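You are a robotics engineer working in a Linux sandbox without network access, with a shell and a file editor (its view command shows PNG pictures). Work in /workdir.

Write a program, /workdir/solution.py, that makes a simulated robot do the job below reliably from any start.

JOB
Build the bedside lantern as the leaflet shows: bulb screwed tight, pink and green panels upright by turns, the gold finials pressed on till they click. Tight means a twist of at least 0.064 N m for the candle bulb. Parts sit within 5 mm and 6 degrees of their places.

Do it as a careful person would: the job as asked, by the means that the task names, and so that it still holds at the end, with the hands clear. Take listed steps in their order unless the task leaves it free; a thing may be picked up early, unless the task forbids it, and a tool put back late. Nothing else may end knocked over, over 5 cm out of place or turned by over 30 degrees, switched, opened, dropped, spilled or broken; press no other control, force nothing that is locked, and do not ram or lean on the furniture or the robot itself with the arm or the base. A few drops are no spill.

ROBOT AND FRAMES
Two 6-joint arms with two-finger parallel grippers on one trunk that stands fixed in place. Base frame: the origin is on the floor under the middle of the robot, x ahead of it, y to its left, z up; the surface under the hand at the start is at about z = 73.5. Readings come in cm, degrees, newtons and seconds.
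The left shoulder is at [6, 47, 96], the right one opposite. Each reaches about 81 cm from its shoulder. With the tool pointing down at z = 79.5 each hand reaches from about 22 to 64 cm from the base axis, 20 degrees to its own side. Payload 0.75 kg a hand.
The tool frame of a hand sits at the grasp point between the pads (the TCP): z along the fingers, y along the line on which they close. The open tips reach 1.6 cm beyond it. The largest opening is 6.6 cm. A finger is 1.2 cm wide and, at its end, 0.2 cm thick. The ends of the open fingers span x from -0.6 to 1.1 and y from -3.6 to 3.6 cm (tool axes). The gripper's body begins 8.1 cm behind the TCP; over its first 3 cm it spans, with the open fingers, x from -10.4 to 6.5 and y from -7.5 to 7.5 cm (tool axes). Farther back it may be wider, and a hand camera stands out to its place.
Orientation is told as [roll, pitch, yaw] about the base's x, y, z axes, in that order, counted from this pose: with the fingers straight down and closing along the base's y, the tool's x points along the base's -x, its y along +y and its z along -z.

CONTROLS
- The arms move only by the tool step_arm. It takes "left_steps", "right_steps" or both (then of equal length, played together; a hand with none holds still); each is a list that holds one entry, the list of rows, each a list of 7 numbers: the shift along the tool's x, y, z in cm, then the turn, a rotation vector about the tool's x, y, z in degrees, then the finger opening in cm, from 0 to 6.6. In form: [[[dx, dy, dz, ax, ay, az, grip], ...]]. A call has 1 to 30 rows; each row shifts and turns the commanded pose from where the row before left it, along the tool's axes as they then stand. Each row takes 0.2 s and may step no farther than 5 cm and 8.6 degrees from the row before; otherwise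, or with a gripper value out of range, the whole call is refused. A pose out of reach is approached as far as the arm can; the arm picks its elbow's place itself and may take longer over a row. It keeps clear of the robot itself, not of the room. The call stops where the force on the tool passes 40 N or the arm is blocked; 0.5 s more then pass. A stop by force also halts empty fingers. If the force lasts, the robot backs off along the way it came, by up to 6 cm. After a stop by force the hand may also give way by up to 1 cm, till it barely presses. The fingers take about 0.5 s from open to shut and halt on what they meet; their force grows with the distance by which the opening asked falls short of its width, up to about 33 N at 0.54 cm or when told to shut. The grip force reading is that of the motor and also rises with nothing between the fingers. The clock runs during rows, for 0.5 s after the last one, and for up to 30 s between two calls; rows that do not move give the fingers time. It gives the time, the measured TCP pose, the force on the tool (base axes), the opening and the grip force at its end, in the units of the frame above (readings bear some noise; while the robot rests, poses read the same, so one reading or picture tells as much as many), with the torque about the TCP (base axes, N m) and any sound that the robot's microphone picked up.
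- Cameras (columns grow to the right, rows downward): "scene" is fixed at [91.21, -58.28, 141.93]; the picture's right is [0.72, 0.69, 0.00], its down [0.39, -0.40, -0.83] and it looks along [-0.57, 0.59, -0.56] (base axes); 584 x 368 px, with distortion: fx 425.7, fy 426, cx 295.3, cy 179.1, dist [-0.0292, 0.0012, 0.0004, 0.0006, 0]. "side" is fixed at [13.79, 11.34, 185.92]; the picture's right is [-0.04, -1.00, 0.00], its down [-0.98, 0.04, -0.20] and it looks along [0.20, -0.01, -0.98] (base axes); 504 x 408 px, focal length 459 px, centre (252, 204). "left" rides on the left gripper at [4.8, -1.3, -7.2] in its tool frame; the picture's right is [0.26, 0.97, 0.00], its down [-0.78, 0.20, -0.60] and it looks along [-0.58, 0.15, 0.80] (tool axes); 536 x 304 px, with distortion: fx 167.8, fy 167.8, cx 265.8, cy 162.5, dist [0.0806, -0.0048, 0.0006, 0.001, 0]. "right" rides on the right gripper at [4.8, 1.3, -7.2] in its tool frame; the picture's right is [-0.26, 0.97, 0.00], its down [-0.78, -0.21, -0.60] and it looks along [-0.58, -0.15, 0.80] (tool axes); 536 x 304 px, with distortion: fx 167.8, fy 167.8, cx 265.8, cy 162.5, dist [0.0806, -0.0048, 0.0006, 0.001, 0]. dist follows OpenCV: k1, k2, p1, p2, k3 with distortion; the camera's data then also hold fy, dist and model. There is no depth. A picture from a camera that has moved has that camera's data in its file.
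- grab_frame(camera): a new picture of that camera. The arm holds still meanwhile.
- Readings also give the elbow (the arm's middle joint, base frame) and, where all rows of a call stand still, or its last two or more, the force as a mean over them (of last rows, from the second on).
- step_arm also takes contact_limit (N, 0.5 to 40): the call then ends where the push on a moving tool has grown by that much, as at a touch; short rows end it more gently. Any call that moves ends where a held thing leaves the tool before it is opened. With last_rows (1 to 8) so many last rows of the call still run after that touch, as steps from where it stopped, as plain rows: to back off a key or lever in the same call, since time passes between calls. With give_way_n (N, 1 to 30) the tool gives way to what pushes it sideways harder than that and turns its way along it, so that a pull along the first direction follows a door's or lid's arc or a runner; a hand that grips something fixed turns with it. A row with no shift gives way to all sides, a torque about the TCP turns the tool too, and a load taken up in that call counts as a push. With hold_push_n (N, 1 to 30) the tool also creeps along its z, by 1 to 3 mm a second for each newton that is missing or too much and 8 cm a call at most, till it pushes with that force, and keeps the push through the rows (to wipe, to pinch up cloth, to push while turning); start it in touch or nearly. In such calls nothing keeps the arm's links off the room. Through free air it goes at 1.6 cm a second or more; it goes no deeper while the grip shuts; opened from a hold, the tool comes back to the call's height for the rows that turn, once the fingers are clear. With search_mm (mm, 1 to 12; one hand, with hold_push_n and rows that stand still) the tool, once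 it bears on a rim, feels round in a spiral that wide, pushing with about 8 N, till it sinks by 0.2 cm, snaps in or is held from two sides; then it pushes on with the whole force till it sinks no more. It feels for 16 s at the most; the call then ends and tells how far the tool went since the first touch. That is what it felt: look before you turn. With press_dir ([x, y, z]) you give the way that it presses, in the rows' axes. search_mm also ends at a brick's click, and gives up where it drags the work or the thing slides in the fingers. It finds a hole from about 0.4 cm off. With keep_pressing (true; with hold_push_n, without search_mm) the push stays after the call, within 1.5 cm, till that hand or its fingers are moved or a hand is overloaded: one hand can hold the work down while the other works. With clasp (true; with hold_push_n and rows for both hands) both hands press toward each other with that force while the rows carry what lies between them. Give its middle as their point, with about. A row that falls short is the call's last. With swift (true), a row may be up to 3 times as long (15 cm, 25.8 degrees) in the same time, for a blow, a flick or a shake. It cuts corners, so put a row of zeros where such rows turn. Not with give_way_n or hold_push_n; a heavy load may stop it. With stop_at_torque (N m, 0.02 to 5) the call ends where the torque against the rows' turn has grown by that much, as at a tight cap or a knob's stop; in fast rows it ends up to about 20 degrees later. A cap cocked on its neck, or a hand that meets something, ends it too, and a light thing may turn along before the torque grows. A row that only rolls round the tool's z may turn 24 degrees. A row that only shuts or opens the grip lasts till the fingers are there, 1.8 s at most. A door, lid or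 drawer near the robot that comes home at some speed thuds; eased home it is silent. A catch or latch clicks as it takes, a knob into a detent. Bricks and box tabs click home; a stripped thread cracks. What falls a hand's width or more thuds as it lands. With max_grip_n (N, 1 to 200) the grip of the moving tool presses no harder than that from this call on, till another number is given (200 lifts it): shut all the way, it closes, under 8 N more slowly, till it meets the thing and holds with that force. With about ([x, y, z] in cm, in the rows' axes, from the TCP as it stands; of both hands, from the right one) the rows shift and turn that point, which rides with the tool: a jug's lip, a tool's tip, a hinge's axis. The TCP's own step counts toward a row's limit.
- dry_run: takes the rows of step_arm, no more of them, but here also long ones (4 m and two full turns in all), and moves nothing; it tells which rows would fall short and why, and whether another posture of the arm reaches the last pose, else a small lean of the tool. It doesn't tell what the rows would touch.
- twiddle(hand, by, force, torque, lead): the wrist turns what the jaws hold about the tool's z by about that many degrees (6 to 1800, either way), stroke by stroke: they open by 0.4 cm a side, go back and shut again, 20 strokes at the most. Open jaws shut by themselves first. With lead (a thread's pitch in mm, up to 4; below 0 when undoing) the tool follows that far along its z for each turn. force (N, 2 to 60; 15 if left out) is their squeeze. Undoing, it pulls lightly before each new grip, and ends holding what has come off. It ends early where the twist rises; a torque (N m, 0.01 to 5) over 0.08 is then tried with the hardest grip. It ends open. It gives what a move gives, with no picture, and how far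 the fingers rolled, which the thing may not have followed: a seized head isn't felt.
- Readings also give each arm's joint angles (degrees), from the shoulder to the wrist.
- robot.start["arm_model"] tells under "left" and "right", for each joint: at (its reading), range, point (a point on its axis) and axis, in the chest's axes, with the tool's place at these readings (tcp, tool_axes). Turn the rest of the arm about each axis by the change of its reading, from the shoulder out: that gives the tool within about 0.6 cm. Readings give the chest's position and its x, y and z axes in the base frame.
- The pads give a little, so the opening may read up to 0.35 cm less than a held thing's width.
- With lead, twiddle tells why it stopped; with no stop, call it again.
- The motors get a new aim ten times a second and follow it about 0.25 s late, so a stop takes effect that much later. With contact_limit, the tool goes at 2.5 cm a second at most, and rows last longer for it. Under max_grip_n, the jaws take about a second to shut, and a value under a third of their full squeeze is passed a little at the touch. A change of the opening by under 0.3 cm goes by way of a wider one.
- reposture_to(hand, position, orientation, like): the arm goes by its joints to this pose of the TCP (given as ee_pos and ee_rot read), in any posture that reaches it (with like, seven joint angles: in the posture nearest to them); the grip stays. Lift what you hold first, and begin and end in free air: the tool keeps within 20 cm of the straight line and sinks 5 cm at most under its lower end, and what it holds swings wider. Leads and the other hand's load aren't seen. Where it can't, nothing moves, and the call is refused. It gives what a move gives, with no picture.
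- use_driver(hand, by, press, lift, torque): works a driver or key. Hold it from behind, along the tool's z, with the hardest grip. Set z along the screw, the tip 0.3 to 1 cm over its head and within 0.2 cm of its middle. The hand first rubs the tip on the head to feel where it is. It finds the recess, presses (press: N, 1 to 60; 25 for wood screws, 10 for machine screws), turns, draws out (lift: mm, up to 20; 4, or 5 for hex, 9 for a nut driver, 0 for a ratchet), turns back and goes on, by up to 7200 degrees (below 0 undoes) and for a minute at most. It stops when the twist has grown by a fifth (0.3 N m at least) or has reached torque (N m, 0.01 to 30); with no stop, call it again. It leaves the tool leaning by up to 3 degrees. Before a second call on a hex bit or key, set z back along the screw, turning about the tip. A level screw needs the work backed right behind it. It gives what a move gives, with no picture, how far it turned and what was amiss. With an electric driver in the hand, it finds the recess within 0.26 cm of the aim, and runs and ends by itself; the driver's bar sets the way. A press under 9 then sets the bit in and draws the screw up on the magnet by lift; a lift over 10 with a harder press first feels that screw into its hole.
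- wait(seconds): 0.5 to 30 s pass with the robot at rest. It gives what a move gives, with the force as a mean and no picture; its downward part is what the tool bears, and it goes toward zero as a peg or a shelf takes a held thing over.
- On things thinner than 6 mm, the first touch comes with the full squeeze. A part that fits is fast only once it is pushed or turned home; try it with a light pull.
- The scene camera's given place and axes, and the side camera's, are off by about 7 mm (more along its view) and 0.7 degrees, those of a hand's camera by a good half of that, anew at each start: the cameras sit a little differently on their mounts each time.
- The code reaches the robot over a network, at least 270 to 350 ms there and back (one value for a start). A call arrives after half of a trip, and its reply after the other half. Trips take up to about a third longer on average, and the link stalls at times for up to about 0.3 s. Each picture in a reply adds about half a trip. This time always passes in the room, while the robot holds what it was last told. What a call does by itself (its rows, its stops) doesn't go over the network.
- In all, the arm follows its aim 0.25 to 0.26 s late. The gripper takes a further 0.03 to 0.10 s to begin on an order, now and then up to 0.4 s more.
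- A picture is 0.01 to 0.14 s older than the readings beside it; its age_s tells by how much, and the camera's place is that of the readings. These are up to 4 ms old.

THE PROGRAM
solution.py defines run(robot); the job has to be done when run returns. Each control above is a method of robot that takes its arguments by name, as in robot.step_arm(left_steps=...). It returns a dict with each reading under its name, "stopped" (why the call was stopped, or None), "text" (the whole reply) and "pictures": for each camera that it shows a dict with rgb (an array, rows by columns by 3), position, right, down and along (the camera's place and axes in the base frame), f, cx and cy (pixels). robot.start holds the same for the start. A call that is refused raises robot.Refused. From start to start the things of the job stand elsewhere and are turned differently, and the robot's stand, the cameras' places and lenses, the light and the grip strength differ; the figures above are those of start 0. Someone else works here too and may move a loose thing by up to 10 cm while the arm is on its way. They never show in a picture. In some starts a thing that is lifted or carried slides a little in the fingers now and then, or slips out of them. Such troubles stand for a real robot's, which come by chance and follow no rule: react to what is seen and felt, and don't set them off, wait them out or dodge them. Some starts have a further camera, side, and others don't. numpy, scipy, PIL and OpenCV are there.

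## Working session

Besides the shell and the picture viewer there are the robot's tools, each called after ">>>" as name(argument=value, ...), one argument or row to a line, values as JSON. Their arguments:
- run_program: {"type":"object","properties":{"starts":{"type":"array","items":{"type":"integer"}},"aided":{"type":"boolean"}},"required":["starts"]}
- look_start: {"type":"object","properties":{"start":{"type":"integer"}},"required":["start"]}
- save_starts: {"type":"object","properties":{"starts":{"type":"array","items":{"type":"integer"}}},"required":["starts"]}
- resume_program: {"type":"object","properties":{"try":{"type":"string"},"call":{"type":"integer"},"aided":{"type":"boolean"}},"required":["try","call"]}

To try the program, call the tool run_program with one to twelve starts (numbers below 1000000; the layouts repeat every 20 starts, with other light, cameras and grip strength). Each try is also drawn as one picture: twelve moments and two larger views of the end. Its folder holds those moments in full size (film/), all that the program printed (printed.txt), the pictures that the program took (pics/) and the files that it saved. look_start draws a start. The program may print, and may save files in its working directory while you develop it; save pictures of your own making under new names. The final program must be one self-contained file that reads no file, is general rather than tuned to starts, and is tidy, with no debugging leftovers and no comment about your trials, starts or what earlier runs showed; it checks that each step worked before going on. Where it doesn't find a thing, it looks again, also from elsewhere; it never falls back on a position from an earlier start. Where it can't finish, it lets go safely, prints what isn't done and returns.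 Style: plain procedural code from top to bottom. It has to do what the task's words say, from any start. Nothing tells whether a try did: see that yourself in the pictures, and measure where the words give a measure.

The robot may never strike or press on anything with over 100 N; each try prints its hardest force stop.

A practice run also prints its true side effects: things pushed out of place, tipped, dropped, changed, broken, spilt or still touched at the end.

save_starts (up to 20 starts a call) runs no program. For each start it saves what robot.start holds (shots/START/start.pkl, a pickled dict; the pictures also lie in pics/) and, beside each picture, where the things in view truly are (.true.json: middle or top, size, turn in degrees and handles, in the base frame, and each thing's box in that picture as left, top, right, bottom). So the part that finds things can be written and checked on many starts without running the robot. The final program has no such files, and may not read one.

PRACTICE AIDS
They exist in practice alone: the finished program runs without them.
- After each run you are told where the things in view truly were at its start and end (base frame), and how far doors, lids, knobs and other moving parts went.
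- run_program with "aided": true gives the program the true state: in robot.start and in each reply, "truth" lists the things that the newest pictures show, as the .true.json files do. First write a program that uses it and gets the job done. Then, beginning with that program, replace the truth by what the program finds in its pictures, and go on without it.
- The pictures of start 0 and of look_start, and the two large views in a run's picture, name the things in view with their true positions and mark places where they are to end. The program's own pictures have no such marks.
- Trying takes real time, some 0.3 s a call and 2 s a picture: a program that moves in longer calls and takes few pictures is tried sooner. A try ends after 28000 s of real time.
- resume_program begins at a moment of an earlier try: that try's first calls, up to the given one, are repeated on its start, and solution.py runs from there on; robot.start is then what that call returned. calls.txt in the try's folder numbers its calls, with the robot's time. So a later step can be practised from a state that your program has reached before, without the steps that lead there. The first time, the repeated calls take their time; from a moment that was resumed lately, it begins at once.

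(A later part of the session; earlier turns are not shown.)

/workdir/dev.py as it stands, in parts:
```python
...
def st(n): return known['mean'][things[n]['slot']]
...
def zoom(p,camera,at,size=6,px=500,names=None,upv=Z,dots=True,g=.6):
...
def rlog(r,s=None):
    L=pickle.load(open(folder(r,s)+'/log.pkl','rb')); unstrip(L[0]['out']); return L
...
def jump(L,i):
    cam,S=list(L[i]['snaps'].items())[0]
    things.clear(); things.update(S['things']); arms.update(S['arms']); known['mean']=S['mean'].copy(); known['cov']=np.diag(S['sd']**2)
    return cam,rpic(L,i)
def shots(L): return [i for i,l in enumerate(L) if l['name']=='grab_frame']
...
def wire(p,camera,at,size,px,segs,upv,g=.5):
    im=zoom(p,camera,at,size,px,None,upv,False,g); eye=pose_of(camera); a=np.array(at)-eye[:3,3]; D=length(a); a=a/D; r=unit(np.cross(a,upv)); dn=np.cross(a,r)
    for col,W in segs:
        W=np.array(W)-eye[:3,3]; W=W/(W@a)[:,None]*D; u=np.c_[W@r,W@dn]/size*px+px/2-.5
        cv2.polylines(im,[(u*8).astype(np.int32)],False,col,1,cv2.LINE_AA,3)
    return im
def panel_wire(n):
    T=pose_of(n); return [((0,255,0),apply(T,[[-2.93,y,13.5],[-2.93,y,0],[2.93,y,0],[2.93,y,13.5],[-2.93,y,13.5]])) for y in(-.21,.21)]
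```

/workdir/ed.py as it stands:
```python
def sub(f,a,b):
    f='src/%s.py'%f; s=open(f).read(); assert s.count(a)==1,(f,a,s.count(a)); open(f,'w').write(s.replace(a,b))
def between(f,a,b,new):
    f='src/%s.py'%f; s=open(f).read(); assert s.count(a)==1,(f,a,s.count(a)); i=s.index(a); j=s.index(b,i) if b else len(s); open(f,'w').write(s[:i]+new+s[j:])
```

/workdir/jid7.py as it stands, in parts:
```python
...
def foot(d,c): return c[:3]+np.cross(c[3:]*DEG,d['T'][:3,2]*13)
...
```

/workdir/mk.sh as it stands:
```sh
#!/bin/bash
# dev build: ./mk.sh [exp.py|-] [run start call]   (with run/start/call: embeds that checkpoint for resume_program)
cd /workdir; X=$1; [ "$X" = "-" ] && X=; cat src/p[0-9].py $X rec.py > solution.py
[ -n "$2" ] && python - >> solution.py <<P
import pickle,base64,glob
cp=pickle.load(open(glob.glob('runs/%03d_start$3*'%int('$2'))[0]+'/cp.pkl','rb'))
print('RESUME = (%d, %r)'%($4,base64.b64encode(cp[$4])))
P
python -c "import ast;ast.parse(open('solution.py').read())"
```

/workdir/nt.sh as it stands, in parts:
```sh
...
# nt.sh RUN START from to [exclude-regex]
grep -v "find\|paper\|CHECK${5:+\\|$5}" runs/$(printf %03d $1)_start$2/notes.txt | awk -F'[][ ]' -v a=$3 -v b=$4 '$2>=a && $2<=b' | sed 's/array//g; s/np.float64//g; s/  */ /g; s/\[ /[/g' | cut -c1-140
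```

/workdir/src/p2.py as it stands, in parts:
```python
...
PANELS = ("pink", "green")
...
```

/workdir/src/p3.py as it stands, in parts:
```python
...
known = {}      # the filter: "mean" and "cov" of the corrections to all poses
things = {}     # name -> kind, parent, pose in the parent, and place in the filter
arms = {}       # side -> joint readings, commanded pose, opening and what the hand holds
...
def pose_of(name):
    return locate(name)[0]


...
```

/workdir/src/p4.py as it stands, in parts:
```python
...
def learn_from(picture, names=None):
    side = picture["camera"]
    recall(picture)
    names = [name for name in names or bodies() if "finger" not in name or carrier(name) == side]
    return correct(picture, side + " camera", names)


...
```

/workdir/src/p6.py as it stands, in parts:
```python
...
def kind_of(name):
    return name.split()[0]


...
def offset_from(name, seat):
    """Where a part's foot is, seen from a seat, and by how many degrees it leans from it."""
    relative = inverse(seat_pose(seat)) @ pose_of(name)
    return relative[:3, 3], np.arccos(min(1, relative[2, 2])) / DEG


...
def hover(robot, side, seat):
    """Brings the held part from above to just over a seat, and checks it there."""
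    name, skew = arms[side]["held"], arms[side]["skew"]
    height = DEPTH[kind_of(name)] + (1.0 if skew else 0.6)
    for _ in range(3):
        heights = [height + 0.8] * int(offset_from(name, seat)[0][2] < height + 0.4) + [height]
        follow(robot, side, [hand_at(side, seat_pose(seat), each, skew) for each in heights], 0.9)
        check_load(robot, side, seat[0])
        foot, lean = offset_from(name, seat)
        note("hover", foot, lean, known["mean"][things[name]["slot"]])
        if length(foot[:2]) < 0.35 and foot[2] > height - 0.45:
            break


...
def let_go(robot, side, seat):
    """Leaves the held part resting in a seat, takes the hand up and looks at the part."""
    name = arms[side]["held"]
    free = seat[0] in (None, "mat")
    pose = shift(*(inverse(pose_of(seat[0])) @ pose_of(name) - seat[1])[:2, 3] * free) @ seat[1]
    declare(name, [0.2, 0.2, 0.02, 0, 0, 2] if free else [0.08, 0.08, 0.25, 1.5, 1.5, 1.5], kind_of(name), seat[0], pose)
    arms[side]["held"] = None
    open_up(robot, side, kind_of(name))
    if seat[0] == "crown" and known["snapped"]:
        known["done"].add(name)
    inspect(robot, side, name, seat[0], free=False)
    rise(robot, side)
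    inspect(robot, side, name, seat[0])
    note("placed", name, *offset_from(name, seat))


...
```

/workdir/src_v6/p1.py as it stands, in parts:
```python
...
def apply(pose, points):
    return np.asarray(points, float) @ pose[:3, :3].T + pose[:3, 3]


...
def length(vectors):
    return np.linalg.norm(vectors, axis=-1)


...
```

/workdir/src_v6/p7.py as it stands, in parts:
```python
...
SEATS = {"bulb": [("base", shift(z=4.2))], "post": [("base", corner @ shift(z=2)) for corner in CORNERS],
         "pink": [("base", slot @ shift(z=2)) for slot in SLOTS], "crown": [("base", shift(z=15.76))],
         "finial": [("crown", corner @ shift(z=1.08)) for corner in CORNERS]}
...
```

```bash
cd /workdir && grep -E "pink 2" runs/017_start98/notes.txt | grep -vE "find|paper|sits" | cut -c1-170 | head -40; cat > t.py <<'P'
from dev import *
for s,n,a,b in ((98,'pink 2',340,470),(97,'green 2',470,548)):
    L=rlog(17,s); last=None
    for i in shots(L):
        if a<=i<=b:
            cam,S=list(L[i]['snaps'].items())[0]; things.clear(); things.update(S['things']); arms.update(S['arms']); known['mean']=S['mean'].copy()
            if n in things and things[n]['parent']=='base':
                seat=min(SEATS['pink'],key=lambda q:length(offset_from(n,q)[0])); f,l=offset_from(n,seat)
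                if last is None or length(f-last)>.04: print(s,i,cam,f,'%.1f'%l,S['sd'][things[n]['slot']],S['match'].get(n)); last=f
P
python t.py | sed 's/np.float64//g'
```

```text
[314 526s] plan 4.14 left pink 2 relay 0.00
[317 543s] inspect pink 2 27/0.89
[317 543s] at pink 2 [  0.01   0.08 -10.49]
[319 546s] inspect pink 2 48/0.84
[319 546s] at pink 2 [-0.03 -0.01 -2.89]
[321 548s] inspect pink 2 67/0.83
[321 548s] at pink 2 [0.01 0.07 0.01]
[324 552s] inspect pink 2 49/0.60
[324 552s] again pink 2 0.60 0.63 [ 0.07 -0.   -0.04  0.19 -0.04 -0.25]
[329 562s] inspect pink 2 55/0.86 pink 2 37/0.78 base 61/0.87 base 39/0.93
[332 566s] inspect pink 2 21/0.62 pink 2 36/0.51 base 60/0.92 base 59/0.91
[332 566s] again pink 2 0.51 0.52 [ 0.04  0.   -0.05  0.01 -0.16 -0.02]
[335 569s] inspect pink 2 14/0.50 pink 2 38/0.53 base 59/0.91 base 63/0.88
[335 569s] again pink 2 0.45 0.47 [ 0.11  0.   -0.01  0.   -0.2   0.02]
[343 584s] inspect pink 2 26/0.77 pink 2 48/0.87 base 59/0.95 base 75/0.85
[346 588s] inspect pink 2 41/0.75 pink 2 16/0.74 base 59/0.93 base 82/0.91
[346 588s] placed pink 2 [0.02 0.04 0.16] 1.73
[346 588s] plan 1.57 right pink 2  10.00
[349 598s] inspect pink 2 20/0.76
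[349 598s] at pink 2 [-1.25  0.03 -9.03]
[351 600s] inspect pink 2 44/0.88
[351 600s] at pink 2 [-0.48  0.04 -2.84]
[353 602s] inspect pink 2 61/0.75
[353 602s] at pink 2 [ 0.06  0.1  -0.1 ]
[356 606s] inspect pink 2 50/0.67
[356 606s] again pink 2 0.60 0.68 [ 0.53 -0.   -0.18 -0.1  -0.43 -0.24]
[361 615s] inspect pink 2 48/0.22 pink 2 65/0.76 base 55/1.00 base 42/0.98
[361 615s] again pink 2 0.53 0.57 [ 0.17 -0.01  0.11 -0.02 -0.99  0.03]
[364 620s] inspect pink 2 35/0.41 pink 2 62/0.66 base 55/0.98 base 53/0.98
[364 620s] again pink 2 0.51 0.58 [ 0.13  0.   -0.15  0.02 -1.84  0.04]
[367 623s] inspect pink 2 23/0.17 pink 2 50/0.68 base 54/0.98 base 57/0.98
[367 623s] again pink 2 0.55 0.57 [-0.64 -0.01  0.25  0.01 -1.89 -0.03]
[375 638s] inspect pink 2 16/0.31 pink 2 65/0.69 base 54/0.99 base 51/0.92
[378 641s] inspect pink 2 27/0.37 pink 2 23/0.66 base 54/0.97 base 48/0.94
[378 641s] again pink 2 0.46 0.60 [ 0.09  0.   -0.07  0.08  3.59 -0.64]
[378 641s] placed pink 2 [ 0.14  0.06 -0.16] 4.30
[495 843s] plan 7.30 right pink 2  10.00
[498 863s] inspect pink 2 16/0.53
[498 863s] again pink 2 0.40 0.42 [-0.   -0.04  0.   -0.19 -0.01 -0.15]
[498 863s] at pink 2 [-1.46  0.24 -9.14]
98 342 right [-0.01 -0.    0.2 ] 0.6 [0.07 0.07 0.18 1.19 0.96 1.24] ((25.778030804948624), (0.7695430770634953))
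98 343 left [-0.03 -0.04  0.2 ] 1.9 [0.05 0.07 0.12 0.47 0.28 0.35] ((48.41192507364887), (0.8728282035285954))
98 345 right [-0.02 -0.04  0.15] 1.8 [0.05 0.07 0.1  0.49 0.39 0.37] ((40.69093349484893), (0.7507346615248833))
98 374 left [ 0.01  0.   -0.1 ] 0.5 [0.08 0.08 0.18 1.41 0.98 1.51] ((15.868538835695727), (0.3063551029419669))
98 375 right [ 0.04  0.04 -0.04] 0.6 [0.08 0.03 0.13 0.21 0.51 0.33] ((64.72919684895251), (0.6870608930387955))
98 377 left [ 0.05  0.04 -0.1 ] 0.7 [0.08 0.04 0.09 0.36 0.55 0.38] ((26.60518877044802), (0.37044621027974917))
98 381 left [ 0.24  0.05 -0.17] 4.0 [0.14 0.06 0.08 0.33 0.9  1.03] ((23.25924007789006), (0.5434526649612185))
98 383 left [ 0.34  0.05 -0.12] 3.5 [0.13 0.06 0.06 0.33 0.82 1.02] ((28.52261311052345), (0.4817209605201539))
98 385 left [ 0.45  0.05 -0.1 ] 3.0 [0.12 0.06 0.04 0.33 0.73 1.01] ((31.123483621133218), (0.6902083286660985))
98 388 left [ 0.49  0.05 -0.1 ] 2.8 [0.11 0.06 0.04 0.33 0.68 1.01] ((22.100745650244715), (0.7151908103077382))
98 392 right [ 0.46  0.09 -0.09] 2.8 [0.1  0.05 0.03 0.3  0.66 0.8 ] ((29.154923284249513), (0.8410457049796574))
98 393 left [ 0.51  0.09 -0.08] 2.6 [0.09 0.05 0.03 0.27 0.62 0.74] ((40.46249041837125), (0.5879377611460881))
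98 396 left [ 0.54  0.11 -0.08] 2.3 [0.07 0.05 0.03 0.25 0.5  0.67] ((35.46977287395879), (0.23673906943672013))
98 407 left [ 0.59  0.13 -0.08] 1.9 [0.06 0.04 0.03 0.23 0.44 0.57] ((32.87560312336812), (0.1754539067962616))
98 418 left [ 0.66  0.14 -0.07] 1.4 [0.04 0.04 0.02 0.2  0.31 0.48] ((64.0370491995487), (0.48364885480227776))
97 494 right [-0.01  0.01  0.31] 1.1 [0.07 0.06 0.1  0.58 0.89 1.36] ((54.765266269770706), (0.9245565593626466))
97 495 left [-0.01  0.05  0.33] 1.5 [0.06 0.06 0.07 0.47 0.45 1.15] ((25.009955885303153), (0.7743775221437362))
97 497 right [-0.01  0.05  0.37] 1.4 [0.06 0.05 0.06 0.39 0.43 1.09] ((58.16653347950386), (0.9819103361615621))
97 504 left [-0.01  0.04  0.42] 1.4 [0.05 0.05 0.05 0.38 0.41 1.01] ((9.493199470017956), (0.3335298428624619))
97 513 right [-0.01  0.08  0.43] 1.6 [0.04 0.04 0.04 0.29 0.31 0.76] ((57.82290375076604), (0.9764161698360048))
97 533 left [0.   0.11 0.45] 1.9 [0.02 0.03 0.02 0.2  0.15 0.45] ((39.66962201773957), (0.276739159362053))
97 539 left [-0.02  0.02  0.54] 1.8 [0.06 0.08 0.14 0.34 0.21 0.48] ((9.203447876386365), (0.9560385587460962))
97 541 left [-0.03  0.09  0.48] 1.9 [0.04 0.06 0.13 0.31 0.19 0.42] ((38.780081276686516), (0.7462967395634748))
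97 543 left [-0.    0.09  0.69] 2.1 [0.03 0.05 0.09 0.22 0.14 0.34] ((57.13218656061749), (0.9312154587656936))
97 547 left [0.02 0.05 0.64] 2.1 [0.03 0.04 0.09 0.35 0.27 0.38] ((22.99465975345358), (0.912711678358239))
```

```bash
cd /workdir && cat > t.py <<'P'
from dev import *
rows=[]
for s,n,I in ((98,'pink 2',(353,356,360,377,418)),(97,'green 2',(494,513,543,551,554))):
    L=rlog(17,s); S=shots(L); row=[]
    for i in I:
        i=min(S,key=lambda k:abs(k-i)); cam,p=jump(L,i)
        im=wire(p,cam+' camera',apply(pose_of(n),7*Z),17,380,panel_wire(n),Z,.6)
        cv2.putText(im,'%d/%d %s'%(s,i,cam),(2,14),0,.5,(255,255,255)); row.append(im)
    rows.append(np.hstack(row))
cv2.imwrite('v/a.png',np.vstack(rows)[...,::-1])
P
python t.py
```

```text
(no output)
```

View /workdir/v/a.png

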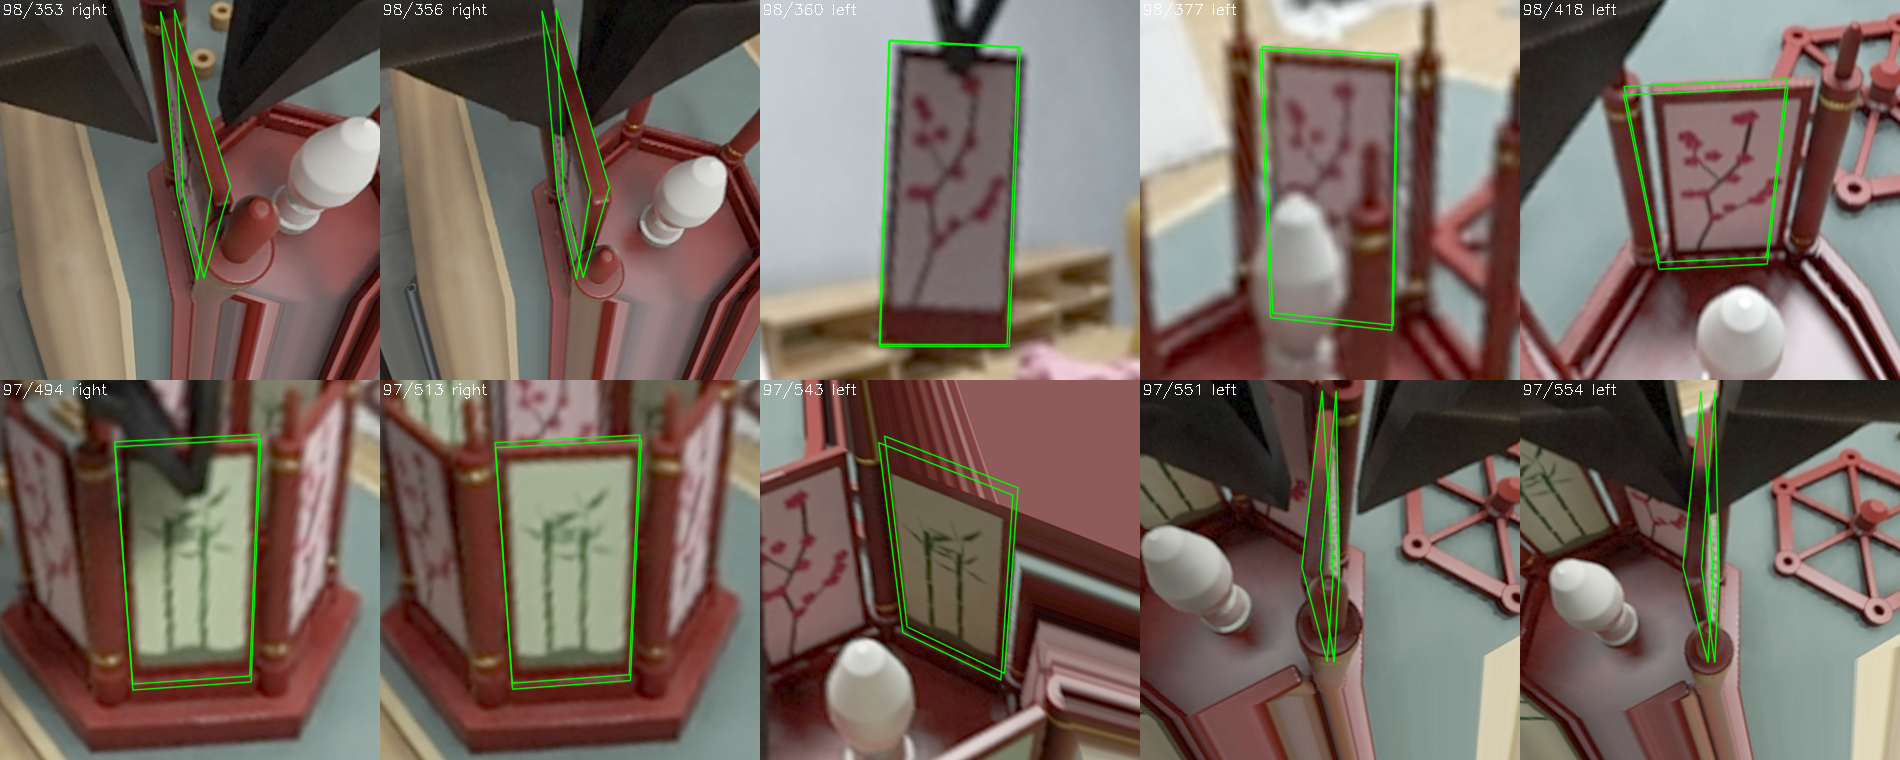

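```bash
cd /workdir && grep -l "slipped" runs/*/notes.txt runs/*/printed.txt 2>/dev/null; grep -hoE "heard: [a-z, ]*" runs/01[2-7]*/notes.txt | sort | uniq -c; grep -E "step_arm \[|reposture_to \[" runs/017*/notes.txt | grep -v "heard: snap'" | cut -c1-200 | head -20; python - <<'P'
import re,glob
import numpy as np
for f in sorted(glob.glob('/workdir/runs/01[47]*/notes.txt')):
    out=[]
    for m in re.finditer(r'\[(\d+) \d+s\] again (\w+ ?\d?) (\d\.\d+) (\d\.\d+) \[(.*?)\]',open(f).read()):
        a,b=float(m[3]),float(m[4]); v=np.array(m[5].split(),float)
        if b>=max(.5,a+.12): out.append('%s %s %.2f>%.2f %.2fcm %.0fdeg'%(m[1],m[2],a,b,np.linalg.norm(v[:3]),np.linalg.norm(v[3:])))
    print(f.split('/')[-2],' | '.join(out))
P
```

```text
     11 heard: pop
    151 heard: snap
      2 heard: thud
runs/017_start80/notes.txt:[104 230s] step_arm ['stopped in row 17 (left hand): the torque grew by the amount asked; the commanded pose is now the measured one']
runs/017_start80/notes.txt:[113 244s] step_arm ['stopped in row 2 (left hand): the torque grew by the amount asked; the commanded pose is now the measured one']
runs/017_start81/notes.txt:[105 224s] step_arm ['stopped in row 17 (left hand): the torque grew by the amount asked; the commanded pose is now the measured one']
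runs/017_start81/notes.txt:[114 238s] step_arm ['stopped in row 3 (left hand): the torque grew by the amount asked; the commanded pose is now the measured one']
runs/017_start84/notes.txt:[105 234s] step_arm ['stopped in row 17 (right hand): the torque grew by the amount asked; the commanded pose is now the measured one']
runs/017_start84/notes.txt:[114 249s] step_arm ['stopped in row 2 (right hand): the torque grew by the amount asked; the commanded pose is now the measured one']
runs/017_start85/notes.txt:[106 245s] step_arm ['stopped in row 16 (left hand): the torque grew by the amount asked; the commanded pose is now the measured one']
runs/017_start85/notes.txt:[114 258s] step_arm ['stopped in row 3 (left hand): the torque grew by the amount asked; the commanded pose is now the measured one']
runs/017_start89/notes.txt:[109 245s] step_arm ['stopped in row 16 (right hand): the torque grew by the amount asked; the commanded pose is now the measured one']
runs/017_start89/notes.txt:[118 259s] step_arm ['stopped in row 3 (right hand): the torque grew by the amount asked; the commanded pose is now the measured one']
runs/017_start93/notes.txt:[96 242s] step_arm ['stopped in row 18 (left hand): the torque grew by the amount asked; the commanded pose is now the measured one']
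runs/017_start93/notes.txt:[104 255s] step_arm ['stopped in row 3 (left hand): the torque grew by the amount asked; the commanded pose is now the measured one']
runs/017_start93/notes.txt:[714 1272s] step_arm ["left hand out of reach, approached as far as the arm can: row 7 (row 7: the arm would meet the robot's body; short by 0.6 cm and 1.0 degrees)"]
runs/017_start93/notes.txt:[726 1299s] step_arm ["left hand out of reach, approached as far as the arm can: row 7 (row 7: the arm would meet the robot's body; short by 0.4 cm and 0.0 degrees)"]
runs/017_start94/notes.txt:[106 231s] step_arm ['stopped in row 17 (left hand): the torque grew by the amount asked; the commanded pose is now the measured one']
runs/017_start94/notes.txt:[114 244s] step_arm ['stopped in row 3 (left hand): the torque grew by the amount asked; the commanded pose is now the measured one']
runs/017_start95/notes.txt:[108 245s] step_arm ['stopped in row 18 (right hand): the torque grew by the amount asked; the commanded pose is now the measured one']
runs/017_start95/notes.txt:[117 259s] step_arm ['stopped in row 3 (right hand): the torque grew by the amount asked; the commanded pose is now the measured one']
runs/017_start96/notes.txt:[126 297s] step_arm ['stopped in row 17 (left hand): the torque grew by the amount asked; the commanded pose is now the measured one']
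runs/017_start96/notes.txt:[134 310s] step_arm ['stopped in row 3 (left hand): the torque grew by the amount asked; the commanded pose is now the measured one']
014_start40 68 bulb 0.55>0.74 0.06cm 3deg
014_start42 71 bulb 0.55>0.73 0.22cm 3deg | 532 green 1 0.76>0.91 0.49cm 0deg | 862 green 3 0.56>0.68 0.04cm 1deg
014_start43 320 pink 3 0.40>0.53 0.33cm 1deg | 670 finial 2 0.39>0.54 0.04cm 0deg | 791 finial 6 0.51>0.64 0.09cm 2deg
014_start44 68 bulb 0.57>0.73 0.26cm 3deg
014_start45 359 pink 3 0.23>0.50 0.03cm 5deg | 375 pink 1 0.53>0.68 0.13cm 0deg | 481 pink 3 0.41>0.76 0.88cm 5deg | 820 finial 4 0.49>0.64 0.21cm 1deg
014_start46 40 bulb 0.48>0.68 0.34cm 1deg | 397 pink 3 0.47>0.59 0.16cm 0deg
014_start47 
014_start48 733 finial 4 0.58>0.72 0.15cm 1deg
014_start50 368 pink 3 0.46>0.59 0.46cm 1deg
014_start51 
014_start52 
014_start58 
017_start80 510 green 3 0.54>0.82 0.13cm 1deg
017_start81 
017_start84 678 finial 5 0.31>0.68 0.35cm 1deg | 694 finial 6 0.54>0.67 0.08cm 5deg | 702 finial 6 0.31>0.53 0.38cm 0deg | 716 finial 1 0.36>0.61 0.10cm 5deg | 726 finial 1 0.37>0.63 0.45cm 1deg
017_start85 39 bulb 0.28>0.53 0.06cm 3deg | 685 finial 1 0.58>0.76 0.16cm 6deg | 734 finial 5 0.38>0.52 0.32cm 2deg | 758 finial 6 0.49>0.61 0.21cm 2deg
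017_start89 595 finial 1 0.41>0.59 0.56cm 0deg | 625 finial 2 0.51>0.63 0.22cm 0deg | 643 finial 5 0.30>0.55 0.49cm 3deg | 665 finial 6 0.54>0.69 0.21cm 1deg | 703 finial 4 0.42>0.66 0.58cm 1deg | 715 finial 3 0.56>0.69 0.19cm 3deg
017_start93 580 finial 4 0.42>0.54 0.10cm 0deg
017_start94 423 pink 3 0.44>0.72 0.23cm 4deg
017_start95 337 pink 3 0.46>0.81 0.24cm 4deg | 350 pink 3 0.72>0.84 0.30cm 2deg | 355 pink 3 0.41>0.53 0.59cm 0deg | 640 finial 2 0.40>0.77 0.73cm 6deg | 664 finial 4 0.51>0.71 0.39cm 5deg | 688 finial 5 0.46>0.70 0.30cm 5deg | 840 finial 6 0.38>0.62 0.45cm 2deg | 856 finial 6 0.42>0.73 0.45cm 1deg
017_start96 71 bulb 0.48>0.68 0.22cm 2deg | 504 green 3 0.70>0.85 0.59cm 1deg | 580 finial 2 0.37>0.54 0.22cm 1deg | 606 finial 2 0.48>0.60 0.22cm 2deg | 618 finial 2 0.27>0.53 0.35cm 1deg | 628 finial 3 0.46>0.62 0.38cm 0deg | 652 finial 3 0.41>0.58 0.29cm 3deg | 759 finial 1 0.33>0.52 0.46cm 0deg
017_start97 481 green 2 0.24>0.52 0.38cm 9deg | 484 green 2 0.53>0.82 0.23cm 8deg | 537 green 2 0.39>0.75 0.13cm 4deg | 545 pink 2 0.33>0.66 0.21cm 3deg | 559 green 2 0.70>0.84 0.59cm 1deg | 634 finial 1 0.28>0.56 0.18cm 0deg
017_start98 378 pink 2 0.46>0.60 0.11cm 4deg | 505 pink 2 0.57>0.74 0.57cm 1deg | 528 pink 2 0.38>0.55 0.13cm 3deg | 688 pink 2 0.33>0.60 0.14cm 4deg | 761 finial 3 0.45>0.66 0.58cm 1deg | 770 finial 4 0.58>0.70 0.07cm 5deg | 808 finial 5 0.36>0.57 0.44cm 2deg
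017_start99 35 bulb 0.09>0.65 0.47cm 3deg | 616 finial 3 0.52>0.68 0.27cm 0deg | 641 finial 4 0.37>0.60 0.25cm 0deg | 665 finial 5 0.39>0.68 0.36cm 0deg | 674 finial 5 0.42>0.54 0.25cm 2deg | 680 finial 5 0.40>0.56 0.31cm 2deg | 691 finial 6 0.30>0.61 0.54cm 1deg | 706 finial 6 0.20>0.65 0.48cm 1deg | 718 finial 1 0.32>0.64 0.52cm 1deg | 731 finial 1 0.37>0.64 0.33cm 1deg
```

```bash
cd /workdir && cat > t.py <<'P'
from dev import *
import dev,re
dev.note=lambda *a:None
ims=[]
for s in (84,89,96,99,95,81):
    L=rlog(17,s); out=[]; prev={}
    for i in shots(L):
        cam,S=list(L[i]['snaps'].items())[0]; n=S['arms'][cam]['held']
        if n and 'finial' in n:
            k=prev[n]=prev.get(n,0)+1
            if k in (1,3,4):
                cam,p=jump(L,i); known['mean'][things[n]['slot']]=0; known['cov']*=.3
                sl=things[n]['slot']; known['cov'][sl,sl]=np.diag([.08,.04,.08,.4,.8,.5])**2
                m=learn_from(p).get(n,(0,0)); out.append('%.0f/%.2f(%.2f,%.2f)'%(*m,st(n)[0],st(n)[2]))
                if len(out) in (1,2,3,8): 
                    im=zoom(p,cam+' camera',apply(pose_of(n),1.1*Z),4.5,200,[n],g=.7); cv2.putText(im,'%d/%d %.2f'%(s,i,m[1]),(2,14),0,.5,(255,255,255)); ims.append(im)
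    print(s,' '.join(out))
cv2.imwrite('v/a.png',np.vstack([np.hstack(ims[k:k+8]) for k in range(0,24,8)])[...,::-1])
P
python t.py
```

```text
84 17/1.00(0.04,-0.02) 16/0.84(0.04,0.02) 15/0.64(0.03,-0.02) 18/1.00(-0.02,-0.03) 17/0.73(-0.04,0.00) 18/0.49(-0.03,0.01) 19/0.95(0.00,-0.03) 19/0.64(-0.04,0.02) 18/0.62(-0.02,-0.03) 19/0.92(-0.01,-0.02) 18/0.85(-0.02,-0.02) 18/0.75(-0.03,0.01) 21/0.82(-0.02,-0.02) 21/0.99(-0.02,-0.03) 20/0.84(-0.01,0.01) 20/0.75(0.02,0.03) 20/0.80(-0.02,-0.02) 19/0.83(-0.02,0.03)
89 19/0.95(-0.01,0.03) 19/0.90(-0.00,0.01) 19/0.90(-0.01,0.01) 19/0.84(-0.03,0.01) 18/0.82(-0.04,0.02) 19/0.90(-0.04,0.00) 24/0.95(0.02,0.02) 23/0.76(-0.02,0.02) 23/0.74(0.00,0.07) 27/0.84(0.02,0.04) 26/0.74(0.01,0.04) 25/0.58(0.00,0.03) 18/1.00(-0.03,0.00) 17/0.68(-0.04,0.02) 17/0.56(-0.04,0.02) 22/0.80(0.06,0.03) 23/0.87(0.02,0.04) 22/0.82(0.02,0.06)
96 25/0.71(-0.03,-0.02) 25/0.56(-0.03,0.00) 25/0.80(-0.03,-0.04) 24/0.63(0.01,0.01) 24/0.55(0.00,-0.01) 24/0.92(-0.00,-0.05) 19/0.92(-0.15,-0.09) 17/0.83(-0.13,-0.06) 17/0.57(-0.13,-0.07) 19/0.88(-0.10,-0.06) 19/0.74(-0.10,-0.08) 19/0.62(-0.10,-0.08) 18/0.89(0.03,-0.01) 19/0.68(-0.12,-0.05) 18/0.84(-0.11,-0.11) 20/0.80(-0.02,-0.01) 18/0.84(-0.03,0.01) 18/0.66(-0.04,0.02)
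99 16/0.50(0.03,0.04) 15/0.41(0.05,0.05) 15/0.26(0.00,0.00) 16/0.57(0.03,0.03) 15/0.34(0.02,0.03) 15/0.26(0.04,0.02) 15/0.67(0.04,0.03) 15/0.54(0.03,0.03) 14/0.84(0.03,0.05) 17/0.71(-0.01,0.02) 17/0.71(-0.00,0.02) 17/0.47(-0.02,0.02) 18/0.62(0.05,0.05) 15/0.58(-0.01,-0.01) 18/0.55(0.02,0.07) 18/0.70(0.01,0.03) 18/0.73(-0.00,0.03) 18/0.68(-0.01,0.03)
95 20/0.95(-0.02,0.01) 19/0.64(-0.01,0.00) 20/0.50(-0.02,0.02) 18/1.00(0.06,0.08) 18/0.55(0.04,0.06) 18/0.41(0.05,0.05) 20/0.70(0.06,0.05) 20/0.62(0.01,0.06) 20/0.55(0.01,0.03) 21/0.86(-0.00,0.03) 19/0.72(-0.02,0.01) 20/0.80(-0.01,0.02) 20/0.80(0.03,0.04) 19/0.48(-0.00,0.03) 19/0.61(0.01,0.03) 25/0.92(0.04,0.03) 23/0.79(0.02,0.06) 25/0.57(0.04,0.06)
81 17/0.77(-0.11,-0.05) 16/0.95(-0.10,-0.06) 16/0.88(-0.11,-0.06) 18/0.78(-0.08,-0.05) 18/0.80(-0.09,-0.05) 18/0.87(-0.08,-0.05) 19/0.95(-0.00,-0.02) 18/0.82(-0.02,0.03) 18/0.77(-0.03,0.01) 19/0.90(-0.00,0.00) 17/0.73(-0.02,0.00) 18/0.77(-0.01,0.00) 22/0.99(-0.06,-0.04) 22/0.72(-0.08,-0.04) 22/0.66(-0.07,-0.04) 20/0.94(-0.02,-0.01) 19/0.92(-0.03,-0.01) 20/0.86(-0.04,-0.01)
```

View /workdir/v/a.png

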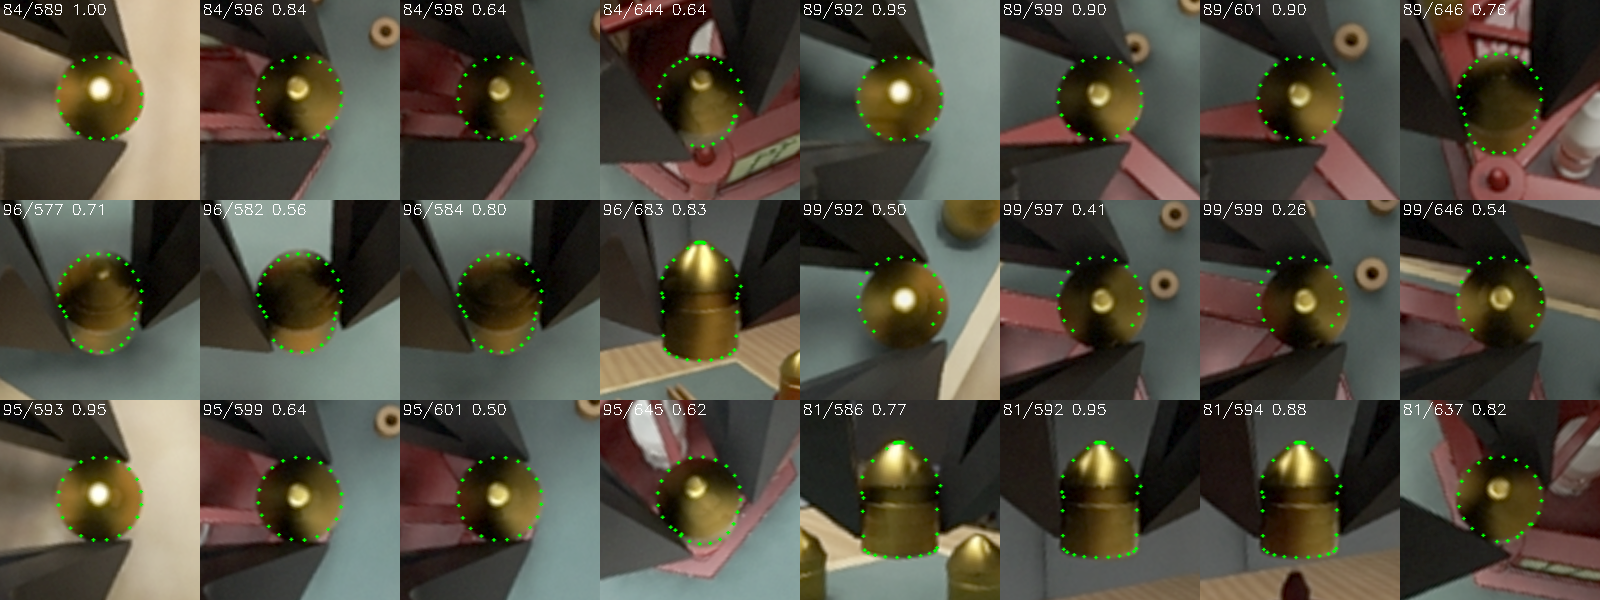

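```bash
cd /workdir && python - <<'P'
from ed import *
sub('p6','''[0.08, 0.08, 0.25, 1.5, 1.5, 1.5], kind_of(name)''','''[0.06, 0.06, sunk, 1.5, 1.5, 1.5], kind_of(name)''')
sub('p6','''    free = seat[0] in (None, "mat")
''','''    free, sunk = seat[0] in (None, "mat"), 0.05 if kind_of(name) in PANELS else 0.25
''')
sub('p7','''    foot, lean = offset_from(name, seat)
    return length(foot[:2]) < 0.45 and foot[2] < 0.45 and lean < 5.5
''','''    foot, lean = offset_from(name, seat)
    if kind in PANELS:      # once between the rails, a panel drops to the slot's floor and the posts centre it
        return abs(foot[1]) < 0.45 and foot[2] < 0.9 and lean < 6.5
    return length(foot[:2]) < 0.45 and foot[2] < 0.45 and lean < 5.5
''')
P
python fake.py 13 && ./mk.sh - && rm -rf src_v7 && cp -r src src_v7
```

```text
13 base [28.8  3. ] [50, 55]
[]
    Rbu0/0.0 Lpo10/0.1 Lpo10/0.1 Lpo0/0.1 Lpo0/0.1 Lpo0/0.1 Lpo0/0.1 Lpi0/1.4 Lpi0/0.7 Lpi0/0.7 Lgr0/0.8 Lgr0/0.8 Lgr0/0.9 Rcr0/0.7 Rfi28/1.2 Rfi28/1.1 Rfi28/1.1 Rfi15/1.1 Rfi40/1.3 Rfi28/1.5 | 1167 s 413 calls cpu 22
```

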